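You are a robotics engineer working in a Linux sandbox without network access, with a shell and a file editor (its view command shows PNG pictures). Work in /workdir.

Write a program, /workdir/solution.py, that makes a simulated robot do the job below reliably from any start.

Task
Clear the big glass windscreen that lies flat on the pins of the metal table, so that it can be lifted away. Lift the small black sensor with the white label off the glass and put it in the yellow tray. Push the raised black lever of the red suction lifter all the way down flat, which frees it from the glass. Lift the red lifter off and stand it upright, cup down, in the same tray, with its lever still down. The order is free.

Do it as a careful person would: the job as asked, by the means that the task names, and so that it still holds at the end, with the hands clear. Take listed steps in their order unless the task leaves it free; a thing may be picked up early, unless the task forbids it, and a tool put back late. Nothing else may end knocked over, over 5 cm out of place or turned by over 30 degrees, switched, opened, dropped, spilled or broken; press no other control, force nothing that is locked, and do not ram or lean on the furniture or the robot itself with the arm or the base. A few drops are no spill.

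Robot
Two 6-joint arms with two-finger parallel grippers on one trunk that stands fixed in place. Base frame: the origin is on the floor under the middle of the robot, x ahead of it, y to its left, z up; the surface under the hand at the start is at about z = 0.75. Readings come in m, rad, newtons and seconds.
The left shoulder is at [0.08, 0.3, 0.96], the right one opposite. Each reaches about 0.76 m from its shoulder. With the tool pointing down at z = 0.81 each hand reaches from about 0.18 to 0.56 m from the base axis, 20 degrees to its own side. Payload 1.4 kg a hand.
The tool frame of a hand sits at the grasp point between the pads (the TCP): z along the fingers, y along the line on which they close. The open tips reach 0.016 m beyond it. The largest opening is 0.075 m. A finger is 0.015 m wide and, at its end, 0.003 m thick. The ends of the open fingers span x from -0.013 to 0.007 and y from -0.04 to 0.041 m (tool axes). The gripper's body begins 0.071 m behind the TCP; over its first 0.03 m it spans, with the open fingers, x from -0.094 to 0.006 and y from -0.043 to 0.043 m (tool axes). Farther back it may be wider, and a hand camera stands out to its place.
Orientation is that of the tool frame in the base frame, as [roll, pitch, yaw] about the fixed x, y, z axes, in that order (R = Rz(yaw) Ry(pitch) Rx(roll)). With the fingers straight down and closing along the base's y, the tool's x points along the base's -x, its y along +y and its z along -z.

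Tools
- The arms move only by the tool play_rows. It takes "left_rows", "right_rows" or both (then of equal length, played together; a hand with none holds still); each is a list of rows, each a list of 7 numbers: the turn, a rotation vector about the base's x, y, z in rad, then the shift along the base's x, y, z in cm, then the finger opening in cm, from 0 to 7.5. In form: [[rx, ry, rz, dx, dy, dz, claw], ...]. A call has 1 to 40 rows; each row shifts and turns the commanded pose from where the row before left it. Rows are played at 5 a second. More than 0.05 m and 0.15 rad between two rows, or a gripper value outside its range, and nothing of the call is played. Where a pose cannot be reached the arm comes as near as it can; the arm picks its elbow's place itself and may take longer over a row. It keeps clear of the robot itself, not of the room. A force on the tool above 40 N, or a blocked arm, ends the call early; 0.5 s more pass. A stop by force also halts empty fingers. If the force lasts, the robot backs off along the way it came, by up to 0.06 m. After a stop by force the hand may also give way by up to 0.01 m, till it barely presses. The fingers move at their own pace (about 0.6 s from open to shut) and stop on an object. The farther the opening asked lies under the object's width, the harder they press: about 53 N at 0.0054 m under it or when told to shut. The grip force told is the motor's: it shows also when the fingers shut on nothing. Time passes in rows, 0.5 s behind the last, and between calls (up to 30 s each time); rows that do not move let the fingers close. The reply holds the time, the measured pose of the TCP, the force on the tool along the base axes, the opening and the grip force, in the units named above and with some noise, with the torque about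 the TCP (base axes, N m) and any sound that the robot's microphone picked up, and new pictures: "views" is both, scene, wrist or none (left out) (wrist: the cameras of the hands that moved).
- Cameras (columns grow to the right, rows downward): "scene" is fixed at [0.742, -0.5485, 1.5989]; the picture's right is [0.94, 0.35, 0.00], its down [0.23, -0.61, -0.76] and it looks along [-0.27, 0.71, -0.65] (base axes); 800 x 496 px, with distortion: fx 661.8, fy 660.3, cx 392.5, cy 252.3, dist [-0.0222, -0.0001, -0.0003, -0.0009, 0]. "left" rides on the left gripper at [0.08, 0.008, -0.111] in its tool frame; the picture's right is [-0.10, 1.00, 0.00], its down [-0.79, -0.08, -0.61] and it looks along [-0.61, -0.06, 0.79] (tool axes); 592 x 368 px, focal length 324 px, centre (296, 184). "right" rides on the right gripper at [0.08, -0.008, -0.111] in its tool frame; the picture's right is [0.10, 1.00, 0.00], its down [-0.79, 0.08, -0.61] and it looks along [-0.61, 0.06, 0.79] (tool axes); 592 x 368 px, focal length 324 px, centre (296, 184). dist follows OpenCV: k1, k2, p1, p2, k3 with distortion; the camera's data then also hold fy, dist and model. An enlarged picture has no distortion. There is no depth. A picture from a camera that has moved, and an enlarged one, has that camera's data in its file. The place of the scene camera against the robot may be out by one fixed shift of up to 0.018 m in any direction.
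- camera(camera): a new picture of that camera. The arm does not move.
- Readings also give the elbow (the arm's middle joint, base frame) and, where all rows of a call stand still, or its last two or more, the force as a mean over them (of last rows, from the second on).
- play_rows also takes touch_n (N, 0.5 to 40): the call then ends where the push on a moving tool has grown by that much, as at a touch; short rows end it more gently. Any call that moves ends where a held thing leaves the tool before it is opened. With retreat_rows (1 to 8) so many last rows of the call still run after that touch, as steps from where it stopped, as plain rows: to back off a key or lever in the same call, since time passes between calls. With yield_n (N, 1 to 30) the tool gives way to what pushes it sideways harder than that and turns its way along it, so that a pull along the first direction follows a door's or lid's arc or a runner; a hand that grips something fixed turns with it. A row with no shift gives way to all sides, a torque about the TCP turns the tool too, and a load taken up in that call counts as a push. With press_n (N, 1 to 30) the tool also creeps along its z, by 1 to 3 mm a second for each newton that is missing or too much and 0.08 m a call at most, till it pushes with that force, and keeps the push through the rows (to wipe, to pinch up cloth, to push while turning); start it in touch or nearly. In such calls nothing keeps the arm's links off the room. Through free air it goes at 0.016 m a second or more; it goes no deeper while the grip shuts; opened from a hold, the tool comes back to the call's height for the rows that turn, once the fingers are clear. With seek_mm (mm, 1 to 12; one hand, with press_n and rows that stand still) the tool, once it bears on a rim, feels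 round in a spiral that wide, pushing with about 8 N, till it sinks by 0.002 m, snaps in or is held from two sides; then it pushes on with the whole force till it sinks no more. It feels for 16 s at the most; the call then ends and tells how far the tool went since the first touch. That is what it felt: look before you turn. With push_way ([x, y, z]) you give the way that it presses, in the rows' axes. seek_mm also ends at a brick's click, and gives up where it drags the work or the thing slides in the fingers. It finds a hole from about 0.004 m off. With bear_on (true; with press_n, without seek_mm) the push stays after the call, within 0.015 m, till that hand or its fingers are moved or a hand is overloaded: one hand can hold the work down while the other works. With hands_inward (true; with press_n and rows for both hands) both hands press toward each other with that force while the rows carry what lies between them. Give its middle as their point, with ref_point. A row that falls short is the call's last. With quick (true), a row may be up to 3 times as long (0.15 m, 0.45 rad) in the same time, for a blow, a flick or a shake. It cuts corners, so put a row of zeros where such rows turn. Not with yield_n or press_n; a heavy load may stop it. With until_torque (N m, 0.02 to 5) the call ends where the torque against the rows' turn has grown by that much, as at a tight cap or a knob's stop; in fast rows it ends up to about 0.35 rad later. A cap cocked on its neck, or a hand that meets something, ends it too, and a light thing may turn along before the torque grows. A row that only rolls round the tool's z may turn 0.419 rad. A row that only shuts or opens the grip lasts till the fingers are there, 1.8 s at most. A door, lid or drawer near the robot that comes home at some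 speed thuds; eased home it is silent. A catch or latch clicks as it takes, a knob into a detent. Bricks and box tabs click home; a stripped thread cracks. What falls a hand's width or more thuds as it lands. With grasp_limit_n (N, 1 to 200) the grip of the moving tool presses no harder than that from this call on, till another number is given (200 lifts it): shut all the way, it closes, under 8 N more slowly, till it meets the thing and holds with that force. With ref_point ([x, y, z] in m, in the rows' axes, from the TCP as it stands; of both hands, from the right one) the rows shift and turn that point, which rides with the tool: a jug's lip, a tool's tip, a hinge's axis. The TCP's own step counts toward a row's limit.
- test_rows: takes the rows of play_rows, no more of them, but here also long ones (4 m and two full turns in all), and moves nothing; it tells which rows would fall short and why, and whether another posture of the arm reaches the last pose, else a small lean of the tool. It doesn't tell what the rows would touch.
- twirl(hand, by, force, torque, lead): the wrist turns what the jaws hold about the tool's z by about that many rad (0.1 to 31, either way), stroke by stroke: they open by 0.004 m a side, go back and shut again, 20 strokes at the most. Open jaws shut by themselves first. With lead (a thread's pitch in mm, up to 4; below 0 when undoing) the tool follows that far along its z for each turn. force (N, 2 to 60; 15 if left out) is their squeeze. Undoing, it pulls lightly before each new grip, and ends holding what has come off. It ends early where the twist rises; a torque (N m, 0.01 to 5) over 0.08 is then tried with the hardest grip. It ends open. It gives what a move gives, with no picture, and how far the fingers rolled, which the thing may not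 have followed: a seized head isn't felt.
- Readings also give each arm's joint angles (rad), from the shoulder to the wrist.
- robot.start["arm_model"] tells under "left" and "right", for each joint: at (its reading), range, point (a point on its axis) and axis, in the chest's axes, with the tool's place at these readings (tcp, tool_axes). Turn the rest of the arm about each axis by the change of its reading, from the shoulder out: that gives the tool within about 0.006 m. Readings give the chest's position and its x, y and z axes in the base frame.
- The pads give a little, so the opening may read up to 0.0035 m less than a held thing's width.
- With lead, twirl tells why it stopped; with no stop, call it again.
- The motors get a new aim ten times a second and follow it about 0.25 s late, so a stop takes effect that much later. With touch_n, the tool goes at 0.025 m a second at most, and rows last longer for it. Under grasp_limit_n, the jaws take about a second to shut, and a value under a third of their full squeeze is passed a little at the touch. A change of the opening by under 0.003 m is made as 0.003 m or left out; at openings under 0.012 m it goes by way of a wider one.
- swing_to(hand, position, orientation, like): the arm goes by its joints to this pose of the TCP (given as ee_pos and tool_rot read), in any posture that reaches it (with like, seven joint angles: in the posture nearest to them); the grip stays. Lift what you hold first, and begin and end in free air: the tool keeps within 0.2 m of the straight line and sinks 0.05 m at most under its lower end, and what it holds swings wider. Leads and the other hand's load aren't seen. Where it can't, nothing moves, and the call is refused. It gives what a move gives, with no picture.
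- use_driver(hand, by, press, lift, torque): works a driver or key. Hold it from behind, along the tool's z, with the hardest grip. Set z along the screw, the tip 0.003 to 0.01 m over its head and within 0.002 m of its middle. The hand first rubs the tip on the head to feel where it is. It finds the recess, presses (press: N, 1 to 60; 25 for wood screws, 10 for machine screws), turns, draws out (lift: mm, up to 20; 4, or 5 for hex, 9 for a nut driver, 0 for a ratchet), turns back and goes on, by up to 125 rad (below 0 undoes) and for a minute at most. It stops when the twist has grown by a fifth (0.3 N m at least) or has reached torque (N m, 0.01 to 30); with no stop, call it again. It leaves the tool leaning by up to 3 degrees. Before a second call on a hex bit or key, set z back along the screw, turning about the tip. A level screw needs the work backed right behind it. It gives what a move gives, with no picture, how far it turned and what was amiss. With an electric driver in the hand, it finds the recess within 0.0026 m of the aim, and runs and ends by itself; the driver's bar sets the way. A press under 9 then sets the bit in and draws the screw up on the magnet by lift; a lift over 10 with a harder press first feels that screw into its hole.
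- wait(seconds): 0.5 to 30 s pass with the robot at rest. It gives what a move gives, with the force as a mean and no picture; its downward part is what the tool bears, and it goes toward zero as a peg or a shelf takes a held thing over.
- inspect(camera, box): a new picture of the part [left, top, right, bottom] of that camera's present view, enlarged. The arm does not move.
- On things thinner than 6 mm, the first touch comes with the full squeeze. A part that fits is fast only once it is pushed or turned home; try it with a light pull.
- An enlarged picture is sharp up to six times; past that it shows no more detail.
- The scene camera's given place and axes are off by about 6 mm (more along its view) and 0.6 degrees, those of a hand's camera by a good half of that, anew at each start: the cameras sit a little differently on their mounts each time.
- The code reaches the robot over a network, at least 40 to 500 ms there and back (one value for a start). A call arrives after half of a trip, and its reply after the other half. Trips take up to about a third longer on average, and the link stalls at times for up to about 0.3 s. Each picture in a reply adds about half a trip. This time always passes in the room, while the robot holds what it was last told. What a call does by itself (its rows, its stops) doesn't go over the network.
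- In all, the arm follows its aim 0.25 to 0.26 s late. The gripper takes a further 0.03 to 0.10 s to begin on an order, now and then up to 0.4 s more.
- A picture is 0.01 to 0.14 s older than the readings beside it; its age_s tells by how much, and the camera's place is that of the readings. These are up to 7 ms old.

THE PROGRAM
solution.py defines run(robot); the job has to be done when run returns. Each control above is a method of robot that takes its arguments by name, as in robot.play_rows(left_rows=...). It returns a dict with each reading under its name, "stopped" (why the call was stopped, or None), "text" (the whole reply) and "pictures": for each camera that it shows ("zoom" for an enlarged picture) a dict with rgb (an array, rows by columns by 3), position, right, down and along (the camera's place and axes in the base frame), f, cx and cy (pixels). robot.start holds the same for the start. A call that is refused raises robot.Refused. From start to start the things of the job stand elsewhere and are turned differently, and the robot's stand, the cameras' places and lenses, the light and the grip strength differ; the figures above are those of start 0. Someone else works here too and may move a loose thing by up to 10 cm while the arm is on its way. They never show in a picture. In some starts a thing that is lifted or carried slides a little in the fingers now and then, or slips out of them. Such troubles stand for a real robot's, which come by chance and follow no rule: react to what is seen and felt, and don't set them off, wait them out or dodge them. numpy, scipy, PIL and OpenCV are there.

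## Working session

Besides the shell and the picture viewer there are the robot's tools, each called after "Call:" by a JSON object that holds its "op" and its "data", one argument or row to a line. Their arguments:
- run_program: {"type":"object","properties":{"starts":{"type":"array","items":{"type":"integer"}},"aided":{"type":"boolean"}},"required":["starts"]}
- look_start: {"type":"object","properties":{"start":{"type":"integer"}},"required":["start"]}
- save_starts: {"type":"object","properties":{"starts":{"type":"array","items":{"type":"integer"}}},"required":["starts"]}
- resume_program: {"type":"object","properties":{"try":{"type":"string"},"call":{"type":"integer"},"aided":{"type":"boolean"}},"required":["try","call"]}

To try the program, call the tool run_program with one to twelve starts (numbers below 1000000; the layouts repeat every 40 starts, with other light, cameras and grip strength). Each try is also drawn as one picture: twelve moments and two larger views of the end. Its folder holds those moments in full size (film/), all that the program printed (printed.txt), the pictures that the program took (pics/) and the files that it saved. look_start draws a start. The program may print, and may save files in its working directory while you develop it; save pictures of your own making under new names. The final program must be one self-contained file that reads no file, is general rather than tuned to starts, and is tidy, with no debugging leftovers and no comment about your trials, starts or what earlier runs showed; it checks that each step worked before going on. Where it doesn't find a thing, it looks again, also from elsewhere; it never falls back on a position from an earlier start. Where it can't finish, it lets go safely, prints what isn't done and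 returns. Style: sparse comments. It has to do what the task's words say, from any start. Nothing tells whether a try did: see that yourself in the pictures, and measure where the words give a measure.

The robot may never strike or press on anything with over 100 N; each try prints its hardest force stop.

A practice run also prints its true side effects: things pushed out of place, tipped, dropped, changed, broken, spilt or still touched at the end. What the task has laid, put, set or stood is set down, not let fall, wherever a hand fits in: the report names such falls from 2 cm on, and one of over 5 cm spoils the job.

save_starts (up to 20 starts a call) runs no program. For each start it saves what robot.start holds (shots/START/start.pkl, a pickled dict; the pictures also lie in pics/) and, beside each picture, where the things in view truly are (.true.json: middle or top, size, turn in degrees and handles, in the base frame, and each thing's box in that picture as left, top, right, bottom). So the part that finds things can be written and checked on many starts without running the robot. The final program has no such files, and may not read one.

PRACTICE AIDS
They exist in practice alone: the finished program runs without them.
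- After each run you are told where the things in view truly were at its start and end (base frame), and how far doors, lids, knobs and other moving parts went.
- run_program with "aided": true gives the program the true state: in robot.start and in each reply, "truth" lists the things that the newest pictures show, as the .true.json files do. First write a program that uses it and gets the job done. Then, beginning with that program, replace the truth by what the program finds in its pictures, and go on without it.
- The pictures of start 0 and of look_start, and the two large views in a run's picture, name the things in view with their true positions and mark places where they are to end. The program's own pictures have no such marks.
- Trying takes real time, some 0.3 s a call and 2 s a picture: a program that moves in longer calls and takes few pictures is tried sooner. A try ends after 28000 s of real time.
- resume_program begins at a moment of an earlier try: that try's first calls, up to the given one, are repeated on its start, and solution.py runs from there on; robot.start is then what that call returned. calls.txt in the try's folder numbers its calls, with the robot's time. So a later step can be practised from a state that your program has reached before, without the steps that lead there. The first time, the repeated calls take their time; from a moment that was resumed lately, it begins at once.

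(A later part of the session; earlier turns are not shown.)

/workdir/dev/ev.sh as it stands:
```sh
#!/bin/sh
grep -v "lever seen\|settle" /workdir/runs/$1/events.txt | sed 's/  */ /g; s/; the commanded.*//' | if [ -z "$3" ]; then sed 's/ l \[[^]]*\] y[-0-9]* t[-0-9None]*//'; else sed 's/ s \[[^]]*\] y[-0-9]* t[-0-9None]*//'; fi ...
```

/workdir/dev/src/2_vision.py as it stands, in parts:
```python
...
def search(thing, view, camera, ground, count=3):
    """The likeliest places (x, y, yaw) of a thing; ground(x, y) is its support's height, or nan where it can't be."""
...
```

Call:
{"op": "run_program", "data": {
  "starts": [67,68,69,70,71,72,73,74,75,77,78,79],
  "aided": true
}}

```text
start 67: the program ran to its end; ended at 416 s after 168 calls; force stops 0; side effects: none; picture: runs/038_start67/film.png
truly, at the start (base frame, m): rain sensor middle [0.767, 0.001, 0.98], turned -5.0 degrees; kit tray top [0.355, 0.179, 0.754], turned -115.0 degrees; red lifter lever middle [0.654, 0.156, 1.014], turned to 51.9 degrees (shut 0.0, open 52.0); suction lifter middle [0.67, 0.156, 1.005], turned -90.0 degrees; kit tray middle [0.355, 0.179, 0.767], turned -115.0 degrees; near stop roller middle [0.544, -0.14, 0.901], turned to 0.0 degrees (shut 0.0, open 360.0); far stop roller middle [0.544, -0.51, 0.901], turned to 0.0 degrees (shut 0.0, open 360.0); glass feeler middle [0.79, 0.47, 0.88], slid to 0.0108 (shut 0.0, open 0.025)
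truly, at the end (base frame, m): rain sensor middle [0.301, 0.134, 0.765], turned 47.0 degrees; kit tray top [0.356, 0.18, 0.754], turned -115.0 degrees; red lifter lever middle [0.359, 0.182, 0.791], turned to -0.0 degrees (shut 0.0, open 52.0); suction lifter middle [0.374, 0.205, 0.802], turned -33.0 degrees; far stop roller middle [0.544, -0.51, 0.901], turned to 0.0 degrees (shut 0.0, open 360.0)
truly, parts that move: red lifter lever turns from 0 (shut) to 52 (open) degrees: 51.9 at the start, -0 to 51.9 on the way, -0 at the end; near stop roller turns from 0 (shut) to 360 (open) degrees: 0 at the start, 0 to 0 on the way, 0 at the end; far stop roller turns from 0 (shut) to 360 (open) degrees: 0 at the start, 0 to 0 on the way, 0 at the end; glass feeler slides from 0 (shut) to 25 (open) mm: 10.8 at the start, 10.8 to 10.8 on the way, 10.8 at the end
Done.
calls 168 time 415.6 cpu 79

start 68: the program ran to its end; ended at 309 s after 136 calls; force stops 0; side effects: none; picture: runs/038_start68/film.png
truly, at the start (base frame, m): rain sensor middle [0.676, -0.063, 0.983], turned -114.0 degrees; kit tray top [0.463, 0.106, 0.754], turned -130.0 degrees; red lifter lever middle [0.654, 0.156, 1.014], turned to 51.9 degrees (shut 0.0, open 52.0); suction lifter middle [0.67, 0.156, 1.005], turned -90.0 degrees; near stop roller middle [0.544, -0.14, 0.901], turned to 0.0 degrees (shut 0.0, open 360.0); kit tray middle [0.463, 0.106, 0.767], turned -130.0 degrees; far stop roller middle [0.544, -0.51, 0.901], turned to 0.0 degrees (shut 0.0, open 360.0); glass feeler middle [0.79, 0.47, 0.88], slid to 0.0108 (shut 0.0, open 0.025)
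truly, at the end (base frame, m): rain sensor middle [0.4, 0.081, 0.765], turned -154.0 degrees; kit tray top [0.464, 0.106, 0.754], turned -130.0 degrees; red lifter lever middle [0.467, 0.108, 0.791], turned to -0.0 degrees (shut 0.0, open 52.0); suction lifter middle [0.487, 0.126, 0.802], turned -47.0 degrees; far stop roller middle [0.544, -0.51, 0.901], turned to 0.0 degrees (shut 0.0, open 360.0)
truly, parts that move: red lifter lever turns from 0 (shut) to 52 (open) degrees: 51.9 at the start, -0 to 51.9 on the way, -0 at the end; near stop roller turns from 0 (shut) to 360 (open) degrees: 0 at the start, 0 to 0 on the way, 0 at the end; far stop roller turns from 0 (shut) to 360 (open) degrees: 0 at the start, 0 to 0 on the way, 0 at the end; glass feeler slides from 0 (shut) to 25 (open) mm: 10.8 at the start, 10.8 to 10.8 on the way, 10.8 at the end
Done.
calls 136 time 308.8 cpu 36

start 69: the program ran to its end; ended at 282 s after 120 calls; force stops 0; side effects: none; picture: runs/038_start69/film.png
truly, at the start (base frame, m): rain sensor middle [0.656, -0.175, 0.982], turned 103.0 degrees; kit tray top [0.333, 0.074, 0.754], turned -82.0 degrees; red lifter lever middle [0.604, 0.006, 1.014], turned to 51.9 degrees (shut 0.0, open 52.0); suction lifter middle [0.62, 0.006, 1.005], turned -90.0 degrees; near stop roller middle [0.494, -0.29, 0.901], turned to 0.0 degrees (shut 0.0, open 360.0); kit tray middle [0.333, 0.074, 0.767], turned -82.0 degrees; glass feeler middle [0.74, 0.32, 0.88], slid to 0.0108 (shut 0.0, open 0.025)
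truly, at the end (base frame, m): rain sensor middle [0.29, 0.126, 0.765], turned -146.0 degrees; kit tray top [0.334, 0.074, 0.754], turned -82.0 degrees; red lifter lever middle [0.319, 0.046, 0.791], turned to -0.0 degrees (shut 0.0, open 52.0); suction lifter middle [0.345, 0.05, 0.802], turned -81.0 degrees; near stop roller middle [0.494, -0.29, 0.901], turned to 0.0 degrees (shut 0.0, open 360.0)
truly, parts that move: red lifter lever turns from 0 (shut) to 52 (open) degrees: 51.9 at the start, -0 to 51.9 on the way, -0 at the end; near stop roller turns from 0 (shut) to 360 (open) degrees: 0 at the start, 0 to 0 on the way, 0 at the end; glass feeler slides from 0 (shut) to 25 (open) mm: 10.8 at the start, 10.8 to 10.8 on the way, 10.8 at the end
Done.
calls 120 time 282.1 cpu 39

start 70: the program ran to its end; ended at 284 s after 137 calls; force stops 0; side effects: none; picture: runs/038_start70/film.png
truly, at the start (base frame, m): rain sensor middle [0.666, -0.147, 0.983], turned -44.0 degrees; kit tray top [0.336, -0.026, 0.754], turned 41.0 degrees; red lifter lever middle [0.654, 0.056, 1.014], turned to 51.9 degrees (shut 0.0, open 52.0); suction lifter middle [0.67, 0.056, 1.005], turned -90.0 degrees; near stop roller middle [0.544, -0.24, 0.901], turned to 0.0 degrees (shut 0.0, open 360.0); kit tray middle [0.336, -0.026, 0.767], turned 41.0 degrees; far stop roller middle [0.544, -0.61, 0.901], turned to 0.0 degrees (shut 0.0, open 360.0)
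truly, at the end (base frame, m): rain sensor middle [0.406, -0.011, 0.765], turned 17.0 degrees; kit tray top [0.338, -0.028, 0.754], turned 41.0 degrees; red lifter lever middle [0.3, -0.032, 0.791], turned to -0.0 degrees (shut 0.0, open 52.0); suction lifter middle [0.323, -0.047, 0.802], turned -122.0 degrees; far stop roller middle [0.544, -0.61, 0.901], turned to 0.0 degrees (shut 0.0, open 360.0)
truly, parts that move: red lifter lever turns from 0 (shut) to 52 (open) degrees: 51.9 at the start, -0 to 51.9 on the way, -0 at the end; near stop roller turns from 0 (shut) to 360 (open) degrees: 0 at the start, 0 to 0 on the way, 0 at the end; far stop roller turns from 0 (shut) to 360 (open) degrees: 0 at the start, 0 to 0 on the way, 0 at the end; glass feeler slides from 0 (shut) to 25 (open) mm: 10.8 at the start, 10.8 to 10.8 on the way, 10.8 at the end
Done.
calls 137 time 283.6 cpu 28

start 71: the program ran to its end; ended at 339 s after 149 calls; force stops 0; side effects: none; picture: runs/038_start71/film.png
truly, at the start (base frame, m): rain sensor middle [0.674, -0.157, 0.983], turned -120.0 degrees; kit tray top [0.286, -0.042, 0.754], turned -90.0 degrees; red lifter lever middle [0.554, 0.056, 1.014], turned to 51.9 degrees (shut 0.0, open 52.0); suction lifter middle [0.57, 0.056, 1.005], turned -90.0 degrees; near stop roller middle [0.444, -0.24, 0.901], turned to 0.0 degrees (shut 0.0, open 360.0); kit tray middle [0.286, -0.042, 0.767], turned -90.0 degrees; glass feeler middle [0.69, 0.37, 0.88], slid to 0.0108 (shut 0.0, open 0.025)
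truly, at the end (base frame, m): rain sensor middle [0.263, 0.024, 0.765], turned -76.0 degrees; kit tray top [0.287, -0.042, 0.754], turned -90.0 degrees; red lifter lever middle [0.268, -0.069, 0.791], turned to -0.0 degrees (shut 0.0, open 52.0); suction lifter middle [0.293, -0.059, 0.802], turned -68.0 degrees; near stop roller middle [0.444, -0.24, 0.901], turned to 0.0 degrees (shut 0.0, open 360.0)
truly, parts that move: red lifter lever turns from 0 (shut) to 52 (open) degrees: 51.9 at the start, -0 to 51.9 on the way, -0 at the end; near stop roller turns from 0 (shut) to 360 (open) degrees: 0 at the start, 0 to 0 on the way, 0 at the end; glass feeler slides from 0 (shut) to 25 (open) mm: 10.8 at the start, 10.8 to 10.8 on the way, 10.8 at the end
Done.
calls 149 time 338.8 cpu 64

start 72: the program ran to its end; ended at 310 s after 129 calls; force stops 0; side effects: none; picture: runs/038_start72/film.png
truly, at the start (base frame, m): rain sensor middle [0.606, -0.171, 0.984], turned 57.0 degrees; kit tray top [0.44, 0.043, 0.754], turned -98.0 degrees; red lifter lever middle [0.604, 0.056, 1.014], turned to 51.9 degrees (shut 0.0, open 52.0); suction lifter middle [0.62, 0.056, 1.005], turned -90.0 degrees; near stop roller middle [0.494, -0.24, 0.901], turned to 0.0 degrees (shut 0.0, open 360.0); kit tray middle [0.44, 0.043, 0.767], turned -98.0 degrees; glass feeler middle [0.74, 0.37, 0.88], slid to 0.0108 (shut 0.0, open 0.025)
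truly, at the end (base frame, m): rain sensor middle [0.397, -0.013, 0.765], turned 56.0 degrees; kit tray top [0.44, 0.043, 0.754], turned -99.0 degrees; red lifter lever middle [0.426, 0.06, 0.791], turned to -0.0 degrees (shut 0.0, open 52.0); suction lifter middle [0.451, 0.068, 0.802], turned -73.0 degrees
truly, parts that move: red lifter lever turns from 0 (shut) to 52 (open) degrees: 51.9 at the start, -0 to 51.9 on the way, -0 at the end; near stop roller turns from 0 (shut) to 360 (open) degrees: 0 at the start, 0 to 0 on the way, 0 at the end; glass feeler slides from 0 (shut) to 25 (open) mm: 10.8 at the start, 10.8 to 10.8 on the way, 10.8 at the end; far stop roller turns from 0 (shut) to 360 (open) degrees: 0 at the start, 0 to 0 on the way, 0 at the end
Done.
calls 129 time 309.7 cpu 42

start 73: the program ran to its end; ended at 277 s after 116 calls; force stops 0; side effects: none; picture: runs/038_start73/film.png
truly, at the start (base frame, m): rain sensor middle [0.654, -0.053, 0.98], turned -127.0 degrees; kit tray top [0.338, 0.077, 0.754], turned -5.0 degrees; red lifter lever middle [0.604, 0.106, 1.014], turned to 51.9 degrees (shut 0.0, open 52.0); suction lifter middle [0.62, 0.106, 1.005], turned -90.0 degrees; near stop roller middle [0.494, -0.19, 0.901], turned to 0.0 degrees (shut 0.0, open 360.0); kit tray middle [0.338, 0.077, 0.767], turned -5.0 degrees; far stop roller middle [0.494, -0.56, 0.901], turned to 0.0 degrees (shut 0.0, open 360.0); glass feeler middle [0.74, 0.42, 0.88], slid to 0.0108 (shut 0.0, open 0.025)
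truly, at the end (base frame, m): rain sensor middle [0.284, 0.11, 0.765], turned 147.0 degrees; kit tray top [0.34, 0.076, 0.754], turned -5.0 degrees; red lifter lever middle [0.342, 0.067, 0.791], turned to -0.0 degrees (shut 0.0, open 52.0); suction lifter middle [0.368, 0.061, 0.802], turned -102.0 degrees; far stop roller middle [0.494, -0.56, 0.901], turned to 0.0 degrees (shut 0.0, open 360.0)
truly, parts that move: red lifter lever turns from 0 (shut) to 52 (open) degrees: 51.9 at the start, -0 to 51.9 on the way, -0 at the end; near stop roller turns from 0 (shut) to 360 (open) degrees: 0 at the start, 0 to 0 on the way, 0 at the end; far stop roller turns from 0 (shut) to 360 (open) degrees: 0 at the start, 0 to 0 on the way, 0 at the end; glass feeler slides from 0 (shut) to 25 (open) mm: 10.8 at the start, 10.8 to 10.8 on the way, 10.8 at the end
Done.
calls 116 time 276.2 cpu 48

start 74: the program ran to its end; ended at 532 s after 191 calls; force stops 0; side effects: none; picture: runs/038_start74/film.png
truly, at the start (base frame, m): rain sensor middle [0.774, 0.028, 0.978], turned 74.0 degrees; kit tray top [0.366, 0.103, 0.754], turned -9.0 degrees; red lifter lever middle [0.654, 0.156, 1.014], turned to 51.9 degrees (shut 0.0, open 52.0); suction lifter middle [0.67, 0.156, 1.005], turned -90.0 degrees; near stop roller middle [0.544, -0.14, 0.901], turned to 0.0 degrees (shut 0.0, open 360.0); kit tray middle [0.366, 0.103, 0.767], turned -9.0 degrees; far stop roller middle [0.544, -0.51, 0.901], turned to 0.0 degrees (shut 0.0, open 360.0)
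truly, at the end (base frame, m): rain sensor middle [0.435, 0.12, 0.765], turned 16.0 degrees; kit tray top [0.368, 0.103, 0.754], turned -9.0 degrees; red lifter lever middle [0.319, 0.1, 0.791], turned to -0.0 degrees (shut 0.0, open 52.0); suction lifter middle [0.346, 0.099, 0.802], turned -90.0 degrees; far stop roller middle [0.544, -0.51, 0.901], turned to 0.0 degrees (shut 0.0, open 360.0)
truly, parts that move: red lifter lever turns from 0 (shut) to 52 (open) degrees: 51.9 at the start, -0 to 51.9 on the way, -0 at the end; near stop roller turns from 0 (shut) to 360 (open) degrees: 0 at the start, 0 to 0 on the way, 0 at the end; far stop roller turns from 0 (shut) to 360 (open) degrees: 0 at the start, 0 to 0 on the way, 0 at the end; glass feeler slides from 0 (shut) to 25 (open) mm: 10.8 at the start, 10.8 to 10.8 on the way, 10.8 at the end
Done.
calls 191 time 531.5 cpu 103

start 75: the program ran to its end; ended at 366 s after 166 calls; force stops 0; side effects: none; picture: runs/038_start75/film.png
truly, at the start (base frame, m): rain sensor middle [0.582, -0.355, 0.985], turned 36.0 degrees; kit tray top [0.532, 0.124, 0.754], turned -117.0 degrees; red lifter lever middle [0.715, -0.14, 1.014], turned to 51.9 degrees (shut 0.0, open 52.0); suction lifter middle [0.725, -0.152, 1.005], turned -135.0 degrees; far stop roller middle [0.165, -0.533, 0.901], turned to 0.0 degrees (shut 0.0, open 360.0); near stop roller middle [0.427, -0.272, 0.901], turned to 0.0 degrees (shut 0.0, open 360.0); kit tray middle [0.532, 0.124, 0.767], turned -117.0 degrees
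truly, at the end (base frame, m): rain sensor middle [0.54, 0.059, 0.765], turned 154.0 degrees; kit tray top [0.534, 0.128, 0.754], turned -117.0 degrees; red lifter lever middle [0.518, 0.149, 0.791], turned to -0.0 degrees (shut 0.0, open 52.0); suction lifter middle [0.541, 0.162, 0.802], turned -59.0 degrees; far stop roller middle [0.165, -0.533, 0.901], turned to 0.0 degrees (shut 0.0, open 360.0); near stop roller middle [0.427, -0.272, 0.901], turned to 0.0 degrees (shut 0.0, open 360.0); black-edged windscreen middle [0.695, -0.687, 0.937], turned 135.0 degrees
truly, parts that move: red lifter lever turns from 0 (shut) to 52 (open) degrees: 51.9 at the start, -0 to 51.9 on the way, -0 at the end; far stop roller turns from 0 (shut) to 360 (open) degrees: 0 at the start, 0 to 0 on the way, 0 at the end; near stop roller turns from 0 (shut) to 360 (open) degrees: 0 at the start, 0 to 0 on the way, 0 at the end
Setback: the left arm cannot get at the sensor.
Setback: the lifter met something on its way down.
Done.
calls 166 time 365.3 cpu 23

start 77: the program ran to its end; ended at 230 s after 115 calls; force stops 0; side effects: none; picture: runs/038_start77/film.png
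truly, at the start (base frame, m): rain sensor middle [0.672, 0.003, 0.98], turned -128.0 degrees; kit tray top [0.323, 0.126, 0.754], turned 168.0 degrees; red lifter lever middle [0.654, 0.156, 1.014], turned to 51.9 degrees (shut 0.0, open 52.0); suction lifter middle [0.67, 0.156, 1.005], turned -90.0 degrees; near stop roller middle [0.544, -0.14, 0.901], turned to 0.0 degrees (shut 0.0, open 360.0); kit tray middle [0.323, 0.126, 0.767], turned 168.0 degrees; far stop roller middle [0.544, -0.51, 0.901], turned to 0.0 degrees (shut 0.0, open 360.0); glass feeler middle [0.79, 0.47, 0.88], slid to 0.0108 (shut 0.0, open 0.025)
truly, at the end (base frame, m): rain sensor middle [0.395, 0.153, 0.765], turned -171.0 degrees; kit tray top [0.326, 0.127, 0.754], turned 168.0 degrees; red lifter lever middle [0.278, 0.124, 0.791], turned to -0.0 degrees (shut 0.0, open 52.0); suction lifter middle [0.304, 0.126, 0.802], turned -85.0 degrees; far stop roller middle [0.544, -0.51, 0.901], turned to 0.0 degrees (shut 0.0, open 360.0)
truly, parts that move: red lifter lever turns from 0 (shut) to 52 (open) degrees: 51.9 at the start, -0 to 51.9 on the way, -0 at the end; near stop roller turns from 0 (shut) to 360 (open) degrees: 0 at the start, 0 to 0 on the way, 0 at the end; far stop roller turns from 0 (shut) to 360 (open) degrees: 0 at the start, 0 to 0 on the way, 0 at the end; glass feeler slides from 0 (shut) to 25 (open) mm: 10.8 at the start, 10.8 to 10.8 on the way, 10.8 at the end
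Done.
calls 115 time 229.3 cpu 22

start 78: the program ran to its end; ended at 333 s after 147 calls; force stops 0; side effects: none; picture: runs/038_start78/film.png
truly, at the start (base frame, m): rain sensor middle [0.708, -0.107, 0.983], turned -104.0 degrees; kit tray top [0.305, -0.118, 0.754], turned -5.0 degrees; red lifter lever middle [0.604, 0.106, 1.014], turned to 51.9 degrees (shut 0.0, open 52.0); suction lifter middle [0.62, 0.106, 1.005], turned -90.0 degrees; near stop roller middle [0.494, -0.19, 0.901], turned to 0.0 degrees (shut 0.0, open 360.0); kit tray middle [0.305, -0.118, 0.767], turned -5.0 degrees; far stop roller middle [0.494, -0.56, 0.901], turned to 0.0 degrees (shut 0.0, open 360.0)
truly, at the end (base frame, m): rain sensor middle [0.241, -0.147, 0.765], turned 19.0 degrees; kit tray top [0.307, -0.119, 0.754], turned -5.0 degrees; red lifter lever middle [0.303, -0.121, 0.791], turned to -0.0 degrees (shut 0.0, open 52.0); suction lifter middle [0.33, -0.119, 0.802], turned -87.0 degrees; far stop roller middle [0.494, -0.56, 0.901], turned to 0.0 degrees (shut 0.0, open 360.0)
truly, parts that move: red lifter lever turns from 0 (shut) to 52 (open) degrees: 51.9 at the start, 0 to 51.9 on the way, -0 at the end; near stop roller turns from 0 (shut) to 360 (open) degrees: 0 at the start, 0 to 0 on the way, 0 at the end; far stop roller turns from 0 (shut) to 360 (open) degrees: 0 at the start, 0 to 0 on the way, 0 at the end; glass feeler slides from 0 (shut) to 25 (open) mm: 10.8 at the start, 10.8 to 10.8 on the way, 10.8 at the end
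Done.
calls 147 time 332.9 cpu 49

start 79: the program ran to its end; ended at 408 s after 167 calls; force stops 0; side effects: none; picture: runs/038_start79/film.png
truly, at the start (base frame, m): rain sensor middle [0.773, -0.189, 0.985], turned 112.0 degrees; kit tray top [0.339, 0.136, 0.754], turned 99.0 degrees; red lifter lever middle [0.654, 0.056, 1.014], turned to 51.9 degrees (shut 0.0, open 52.0); suction lifter middle [0.67, 0.056, 1.005], turned -90.0 degrees; near stop roller middle [0.544, -0.24, 0.901], turned to 0.0 degrees (shut 0.0, open 360.0); kit tray middle [0.339, 0.136, 0.767], turned 99.0 degrees; far stop roller middle [0.544, -0.61, 0.901], turned to 0.0 degrees (shut 0.0, open 360.0); glass feeler middle [0.79, 0.37, 0.88], slid to 0.0108 (shut 0.0, open 0.025)
truly, at the end (base frame, m): rain sensor middle [0.321, 0.072, 0.765], turned 76.0 degrees; kit tray top [0.341, 0.137, 0.754], turned 99.0 degrees; red lifter lever middle [0.323, 0.148, 0.791], turned to -0.0 degrees (shut 0.0, open 52.0); suction lifter middle [0.345, 0.164, 0.802], turned -54.0 degrees; far stop roller middle [0.544, -0.61, 0.901], turned to 0.0 degrees (shut 0.0, open 360.0)
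truly, parts that move: red lifter lever turns from 0 (shut) to 52 (open) degrees: 51.9 at the start, -0 to 51.9 on the way, -0 at the end; near stop roller turns from 0 (shut) to 360 (open) degrees: 0 at the start, 0 to 0 on the way, 0 at the end; far stop roller turns from 0 (shut) to 360 (open) degrees: 0 at the start, 0 to 0 on the way, 0 at the end; glass feeler slides from 0 (shut) to 25 (open) mm: 10.8 at the start, 10.8 to 10.8 on the way, 10.8 at the end
Done.
calls 167 time 407.9 cpu 63
```

```bash
cd /workdir && dev/ev.sh 038_start75 0-20 | cut -c1-130 | head -30; n=$(grep -m1 "met something" runs/038_start75/events.txt | awk '{print $1}'); dev/ev.sh 038_start75 $((n-28))-$((n+35)) l | cut -c1-140
```

```text
 0 0.0 sight lifter scene ok NEW 1.00/1.0 d [nan nan nan] range 1.14 err [-12 -14 0 0]
 0 0.0 sight tray scene ok NEW 1.00/1.0 0.12/0.3 d [nan nan nan] range 1.34 err [-39 -15 0 1]
 0 0.0 sight sensor scene ok NEW 0.89/1.0 -0.09/1.0 -0.73/1.0 -0.84/1.0 d [nan nan nan] range 1.30 err [-31 -28 0 1]
 4 21.9 FETCH_SENSOR
 4 21.9 LOOK lifter
 6 37.9 travel right miss [ 0 1 -1] lean 43 q [ 0.21 0.43 0.76 1.2 -0.12 1.78] s [ 582 -355 985] y36 t2
 7 37.9 sight lifter hand ok 1.00/1.0 d [ 38.5 -29.1 -5.1] range 0.35 err [-5 -7 -1 1]
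 7 37.9 LOOK tray
 8 44.9 travel right miss [-1 1 -1] lean 28 q [ 0.67 0.6 1.11 0.89 -0.19 0.54] s [ 582 -355 985] y36 t2
 9 44.9 sight tray hand ok 0.99/1.0 d [-2.7 5.6 12.4] range 0.35 err [-8 1 0 1]
 9 44.9 LOOK sensor
 10 54.6 travel right miss [ 0 -1 -2] lean 46 q [-0.18 0.51 0.82 1.12 -0.57 -1.51] s [ 582 -355 985] y36 t2
 11 54.6 sight sensor hand ok 0.88/1.0 d [1.7 2.4 6.5] range 0.17 err [-6 -7 -2 0]
 11 54.6 sight lifter hand ok 0.93/1.0 d [-1.1 0.5 -3.9] range 0.38 err [-8 -5 0 0]
 11 54.6 APPROACH cost 3.5 lean 50
 13 67.1 travel right miss [ 0 1 -3] lean 50 q [0.12 0.55 0.81 1.22 0.74 0.83] s [ 582 -355 985] y36 t2
 14 67.1 sight sensor hand ok 0.68/1.0 0.04/1.0 0.68/1.0 0.69/1.0 d [2.2 2.6 2. ] range 0.18 err [-5 -7 -2 0]
 15 71.9 slide [ 0 0 -2] [ 560 -338 1031] s [ 582 -355 985] y36 t2 51.9
 16 75.0 slide [ 1 0 -2] [ 570 -351 988] s [ 582 -355 985] y36 t2 51.9
 20 81.8 grip 0 0.0451 s [ 584 -354 984] y36 t2
 98 271.6 sight tray scene ok 1.00/1.0 d [ 1.2 -0.1 2.9] range 1.34 err [-3 -4 0 1]
101 277.0 slide [ 0 0 -3] [545 157 897] HELD[-6 -7 2] tray[57 37] l [542 164 860] y31 t8 tray[-40 -9] -0.0
113 291.1 spot [31 9 12] yaw -32 tilt 8 tray err [-3 -4 0 1]
118 296.7 slide [ 4 2 17] [550 159 873] HELD[-4 -9 0] tray[58 36] l [545 169 838] y31 t5 tray[-43 -10] -0.0
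125 304.8 slide [ -2 0 -14] [543 157 885] HELD[-5 -7 2] tray[58 36] l [538 163 848] y31 t8 tray[-35 -12] -0.0
126 304.8 sight tray scene ok 1.00/1.0 d [1.1 0.5 1.4] range 1.35 err [-5 -6 0 1]
126 304.8 sight sensor scene ok 1.06/1.0 d [ 0.5 0.4 -0.2] range 1.35 err [-5 -7 -1 0]
126 304.8 SETBACK in place_lifter the lifter met something on its way down
126 304.8 PLACE_LIFTER
126 304.8 APPROACH cost 2.5 lean 69
129 309.1 travel right miss [ -2 -2 -15] lean 67 q [ 0.7 0.92 1.16 -0.13 -0.58 -1.58] HELD[-6 -8 3] tray[58 36] l [539 163 847] y31 t9 tray[
130 309.1 hold [ 0.1 -0. 0. ] [ 0.7 0.6 -0.2]
130 309.1 sight tray hand MISS 1.00/0.1 d [0. 0. 0.] range 0.20 err [-5 -6 0 1]
131 309.1 sight tray scene ok 1.00/1.0 d [0.6 0.3 1.1] range 1.35 err [-5 -6 0 1]
134 314.5 slide [ -2 0 -15] [543 157 885] HELD[-6 -6 2] tray[58 36] l [539 163 848] y31 t9 tray[-36 -11] -0.0
140 321.4 spot [31 9 12] yaw -32 tilt 8 tray err [-5 -6 0 1]
145 327.0 slide [0 1 6] [545 157 863] HELD[-5 -8 1] tray[58 36] l [540 166 827] y31 t7 tray[-39 -12] -0.0
155 338.4 slide [2 0 4] [547 157 846] HELD[-4 -8 1] tray[58 36] l [542 166 809] y31 t6 tray[-39 -11] -0.0
160 345.4 grip 0.048 0.0484 tray[59 37] l [541 162 802] y31 t0 tray[-33 -9]
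161 348.6 slide [ 1 -1 -3] [535 115 858] tray[59 37] l [541 162 802] y31 t0 tray[-33 -9] -0.0
161 348.6 LOOK lifter
```

```bash
cd /workdir && cat > /tmp/a.py <<'E'
import re,glob,numpy as np
S=[];Lf=[]
for f in sorted(glob.glob('runs/03[5-8]*/events.txt')):
    ls=open(f).read().split('\n'); mode=None; o=[]
    for i,l in enumerate(ls):
        if 'PLACE_SENSOR' in l: mode='s'
        if 'PLACE_LIFTER' in l: mode='l'
        if 'FETCH' in l: mode=None
        if mode and re.search(r' grip 0\.0[4567]',l):
            p=next(x for x in ls[i-1::-1] if 'slide' in x or 'settle' in x and 0)
            g=lambda l:re.search(r' %s \[([^]]*)\] y(\S+) t(\S+) tray\[([^]]*)\]'%mode,l)
            a,b=g(p),g(l)
            if a and b: o.append('%s dz%d t%s %s'%(mode,int(a[1].split()[2])-int(b[1].split()[2]),a[3],[int(x) for x in b[4].split()]))
    new=[l.split()[3] for l in ls if 'NEW' in l and int(l.split()[0])>0]
    print(f[9:16],' | '.join(o),'drags',sum('DRAG' in l for l in ls),new)
E
python3 /tmp/a.py
```

```text
start0/ s dz9 t22 [71, -35] | l dz7 t7 [-29, 6] drags 8 []
start36 s dz7 t18 [68, 37] | l dz7 t6 [-17, -10] drags 1 []
start40 s dz9 t23 [-64, 39] | l dz6 t6 [25, -2] drags 8 ['sensor']
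start80 s dz9 t21 [70, -31] | l dz6 t5 [-24, 8] drags 6 []
start42 s dz6 t13 [-63, -33] | l dz7 t6 [28, 4] drags 1 []
start43 s dz5 t12 [67, -26] | l dz7 t7 [-20, 3] drags 1 ['sensor']
start44 s dz5 t12 [66, 32] | l dz1 t0 [-23, -1] drags 0 []
start45 s dz15 t32 [-59, 25] | l dz6 t6 [29, -18] drags 1 []
start46 s dz9 t21 [62, 32] | l dz7 t6 [-27, -4] drags 2 ['sensor']
start48 s dz10 t21 [-63, -32] | l dz7 t7 [21, -6] drags 0 []
start49 s dz10 t23 [-58, -32] | l dz7 t7 [31, 11] drags 1 []
start50 s dz13 t30 [-66, -29] | l dz6 t6 [28, 7] drags 4 ['sensor']
start51 s dz11 t32 [59, 29] | l dz7 t6 [-30, -14] drags 0 ['tray']
start52 s dz8 t21 [-71, -32] | l dz8 t8 [23, -1] drags 1 ['tray']
start53 l dz8 t8 [32, 13] | s dz5 t11 [-57, -35] drags 2 []
start54 s dz5 t12 [-66, 31] | l dz7 t7 [28, -11] drags 2 ['tray']
start55 s dz11 t22 [-65, -28] | l dz6 t6 [26, 10] drags 1 []
start56 s dz11 t23 [-63, 33] | l dz6 t6 [26, -7] drags 2 []
start57 s dz13 t31 [52, -41] | l dz2 t1 [-31, 9] drags 0 []
start58 s dz5 t14 [66, -30] | l dz7 t7 [-24, 5] drags 0 []
start59 s dz6 t10 [-59, -28] | l dz6 t6 [28, 13] drags 2 []
start60 s dz10 t23 [-60, -40] | l dz6 t6 [29, 16] drags 1 ['tray']
start61 s dz11 t23 [54, -27] | l dz9 t9 [-32, 10] drags 0 []
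start62 s dz6 t12 [72, -33] | l dz7 t7 [-26, 2] drags 0 []
start63 s dz5 t11 [-64, -25] | l dz7 t6 [25, 4] drags 1 ['sensor']
start64 s dz0 t0 [-69, -14] | l dz7 t7 [25, -3] drags 1 ['tray']
start65 s dz5 t12 [66, 31] | l dz7 t6 [-34, -7] drags 0 []
start66 s dz9 t22 [-65, 22] | l dz7 t6 [20, -3] drags 1 []
start67 s dz9 t23 [65, -30] | l dz7 t6 [-30, 6] drags 3 []
start68 s dz10 t23 [61, -32] | l dz7 t6 [-30, 5] drags 1 []
start69 s dz11 t21 [-57, -35] | l dz8 t7 [25, 8] drags 0 []
start70 s dz13 t30 [63, -33] | l dz7 t7 [-24, -4] drags 1 []
start71 s dz5 t13 [-66, -24] | l dz7 t6 [17, 6] drags 1 ['tray']
start72 s dz9 t20 [63, -33] | l dz7 t7 [-26, 7] drags 0 ['sensor']
start73 s dz14 t32 [-60, 29] | l dz6 t6 [29, -13] drags 0 []
start74 s dz10 t22 [64, 27] | l dz6 t6 [-21, -7] drags 4 []
start75 s dz5 t11 [57, 37] | l dz7 t6 [-33, -9] drags 0 []
start77 s dz10 t23 [-62, -40] | l dz6 t6 [21, 6] drags 0 []
start78 s dz10 t22 [-63, -34] | l dz7 t6 [23, 2] drags 1 []
start79 s dz13 t32 [-61, 30] | l dz6 t6 [26, -8] drags 2 []
```

```bash
cd /workdir && cat dev/build.sh && dev/build.sh final && wc -l solution.py && grep -n -i "truth\|pickle\|open(\|imwrite\|debug" solution.py | head; python3 -c "import solution; print(solution.run)"
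```

```text
#!/bin/sh
cd /workdir; cat dev/src/*.py > solution.py
[ "$1" = final ] || cat dev/debug.py >> solution.py
python3 -c "import solution" && wc -l solution.py
1719 solution.py
1719 solution.py
<function run at 0x7fd1d536f740>
```

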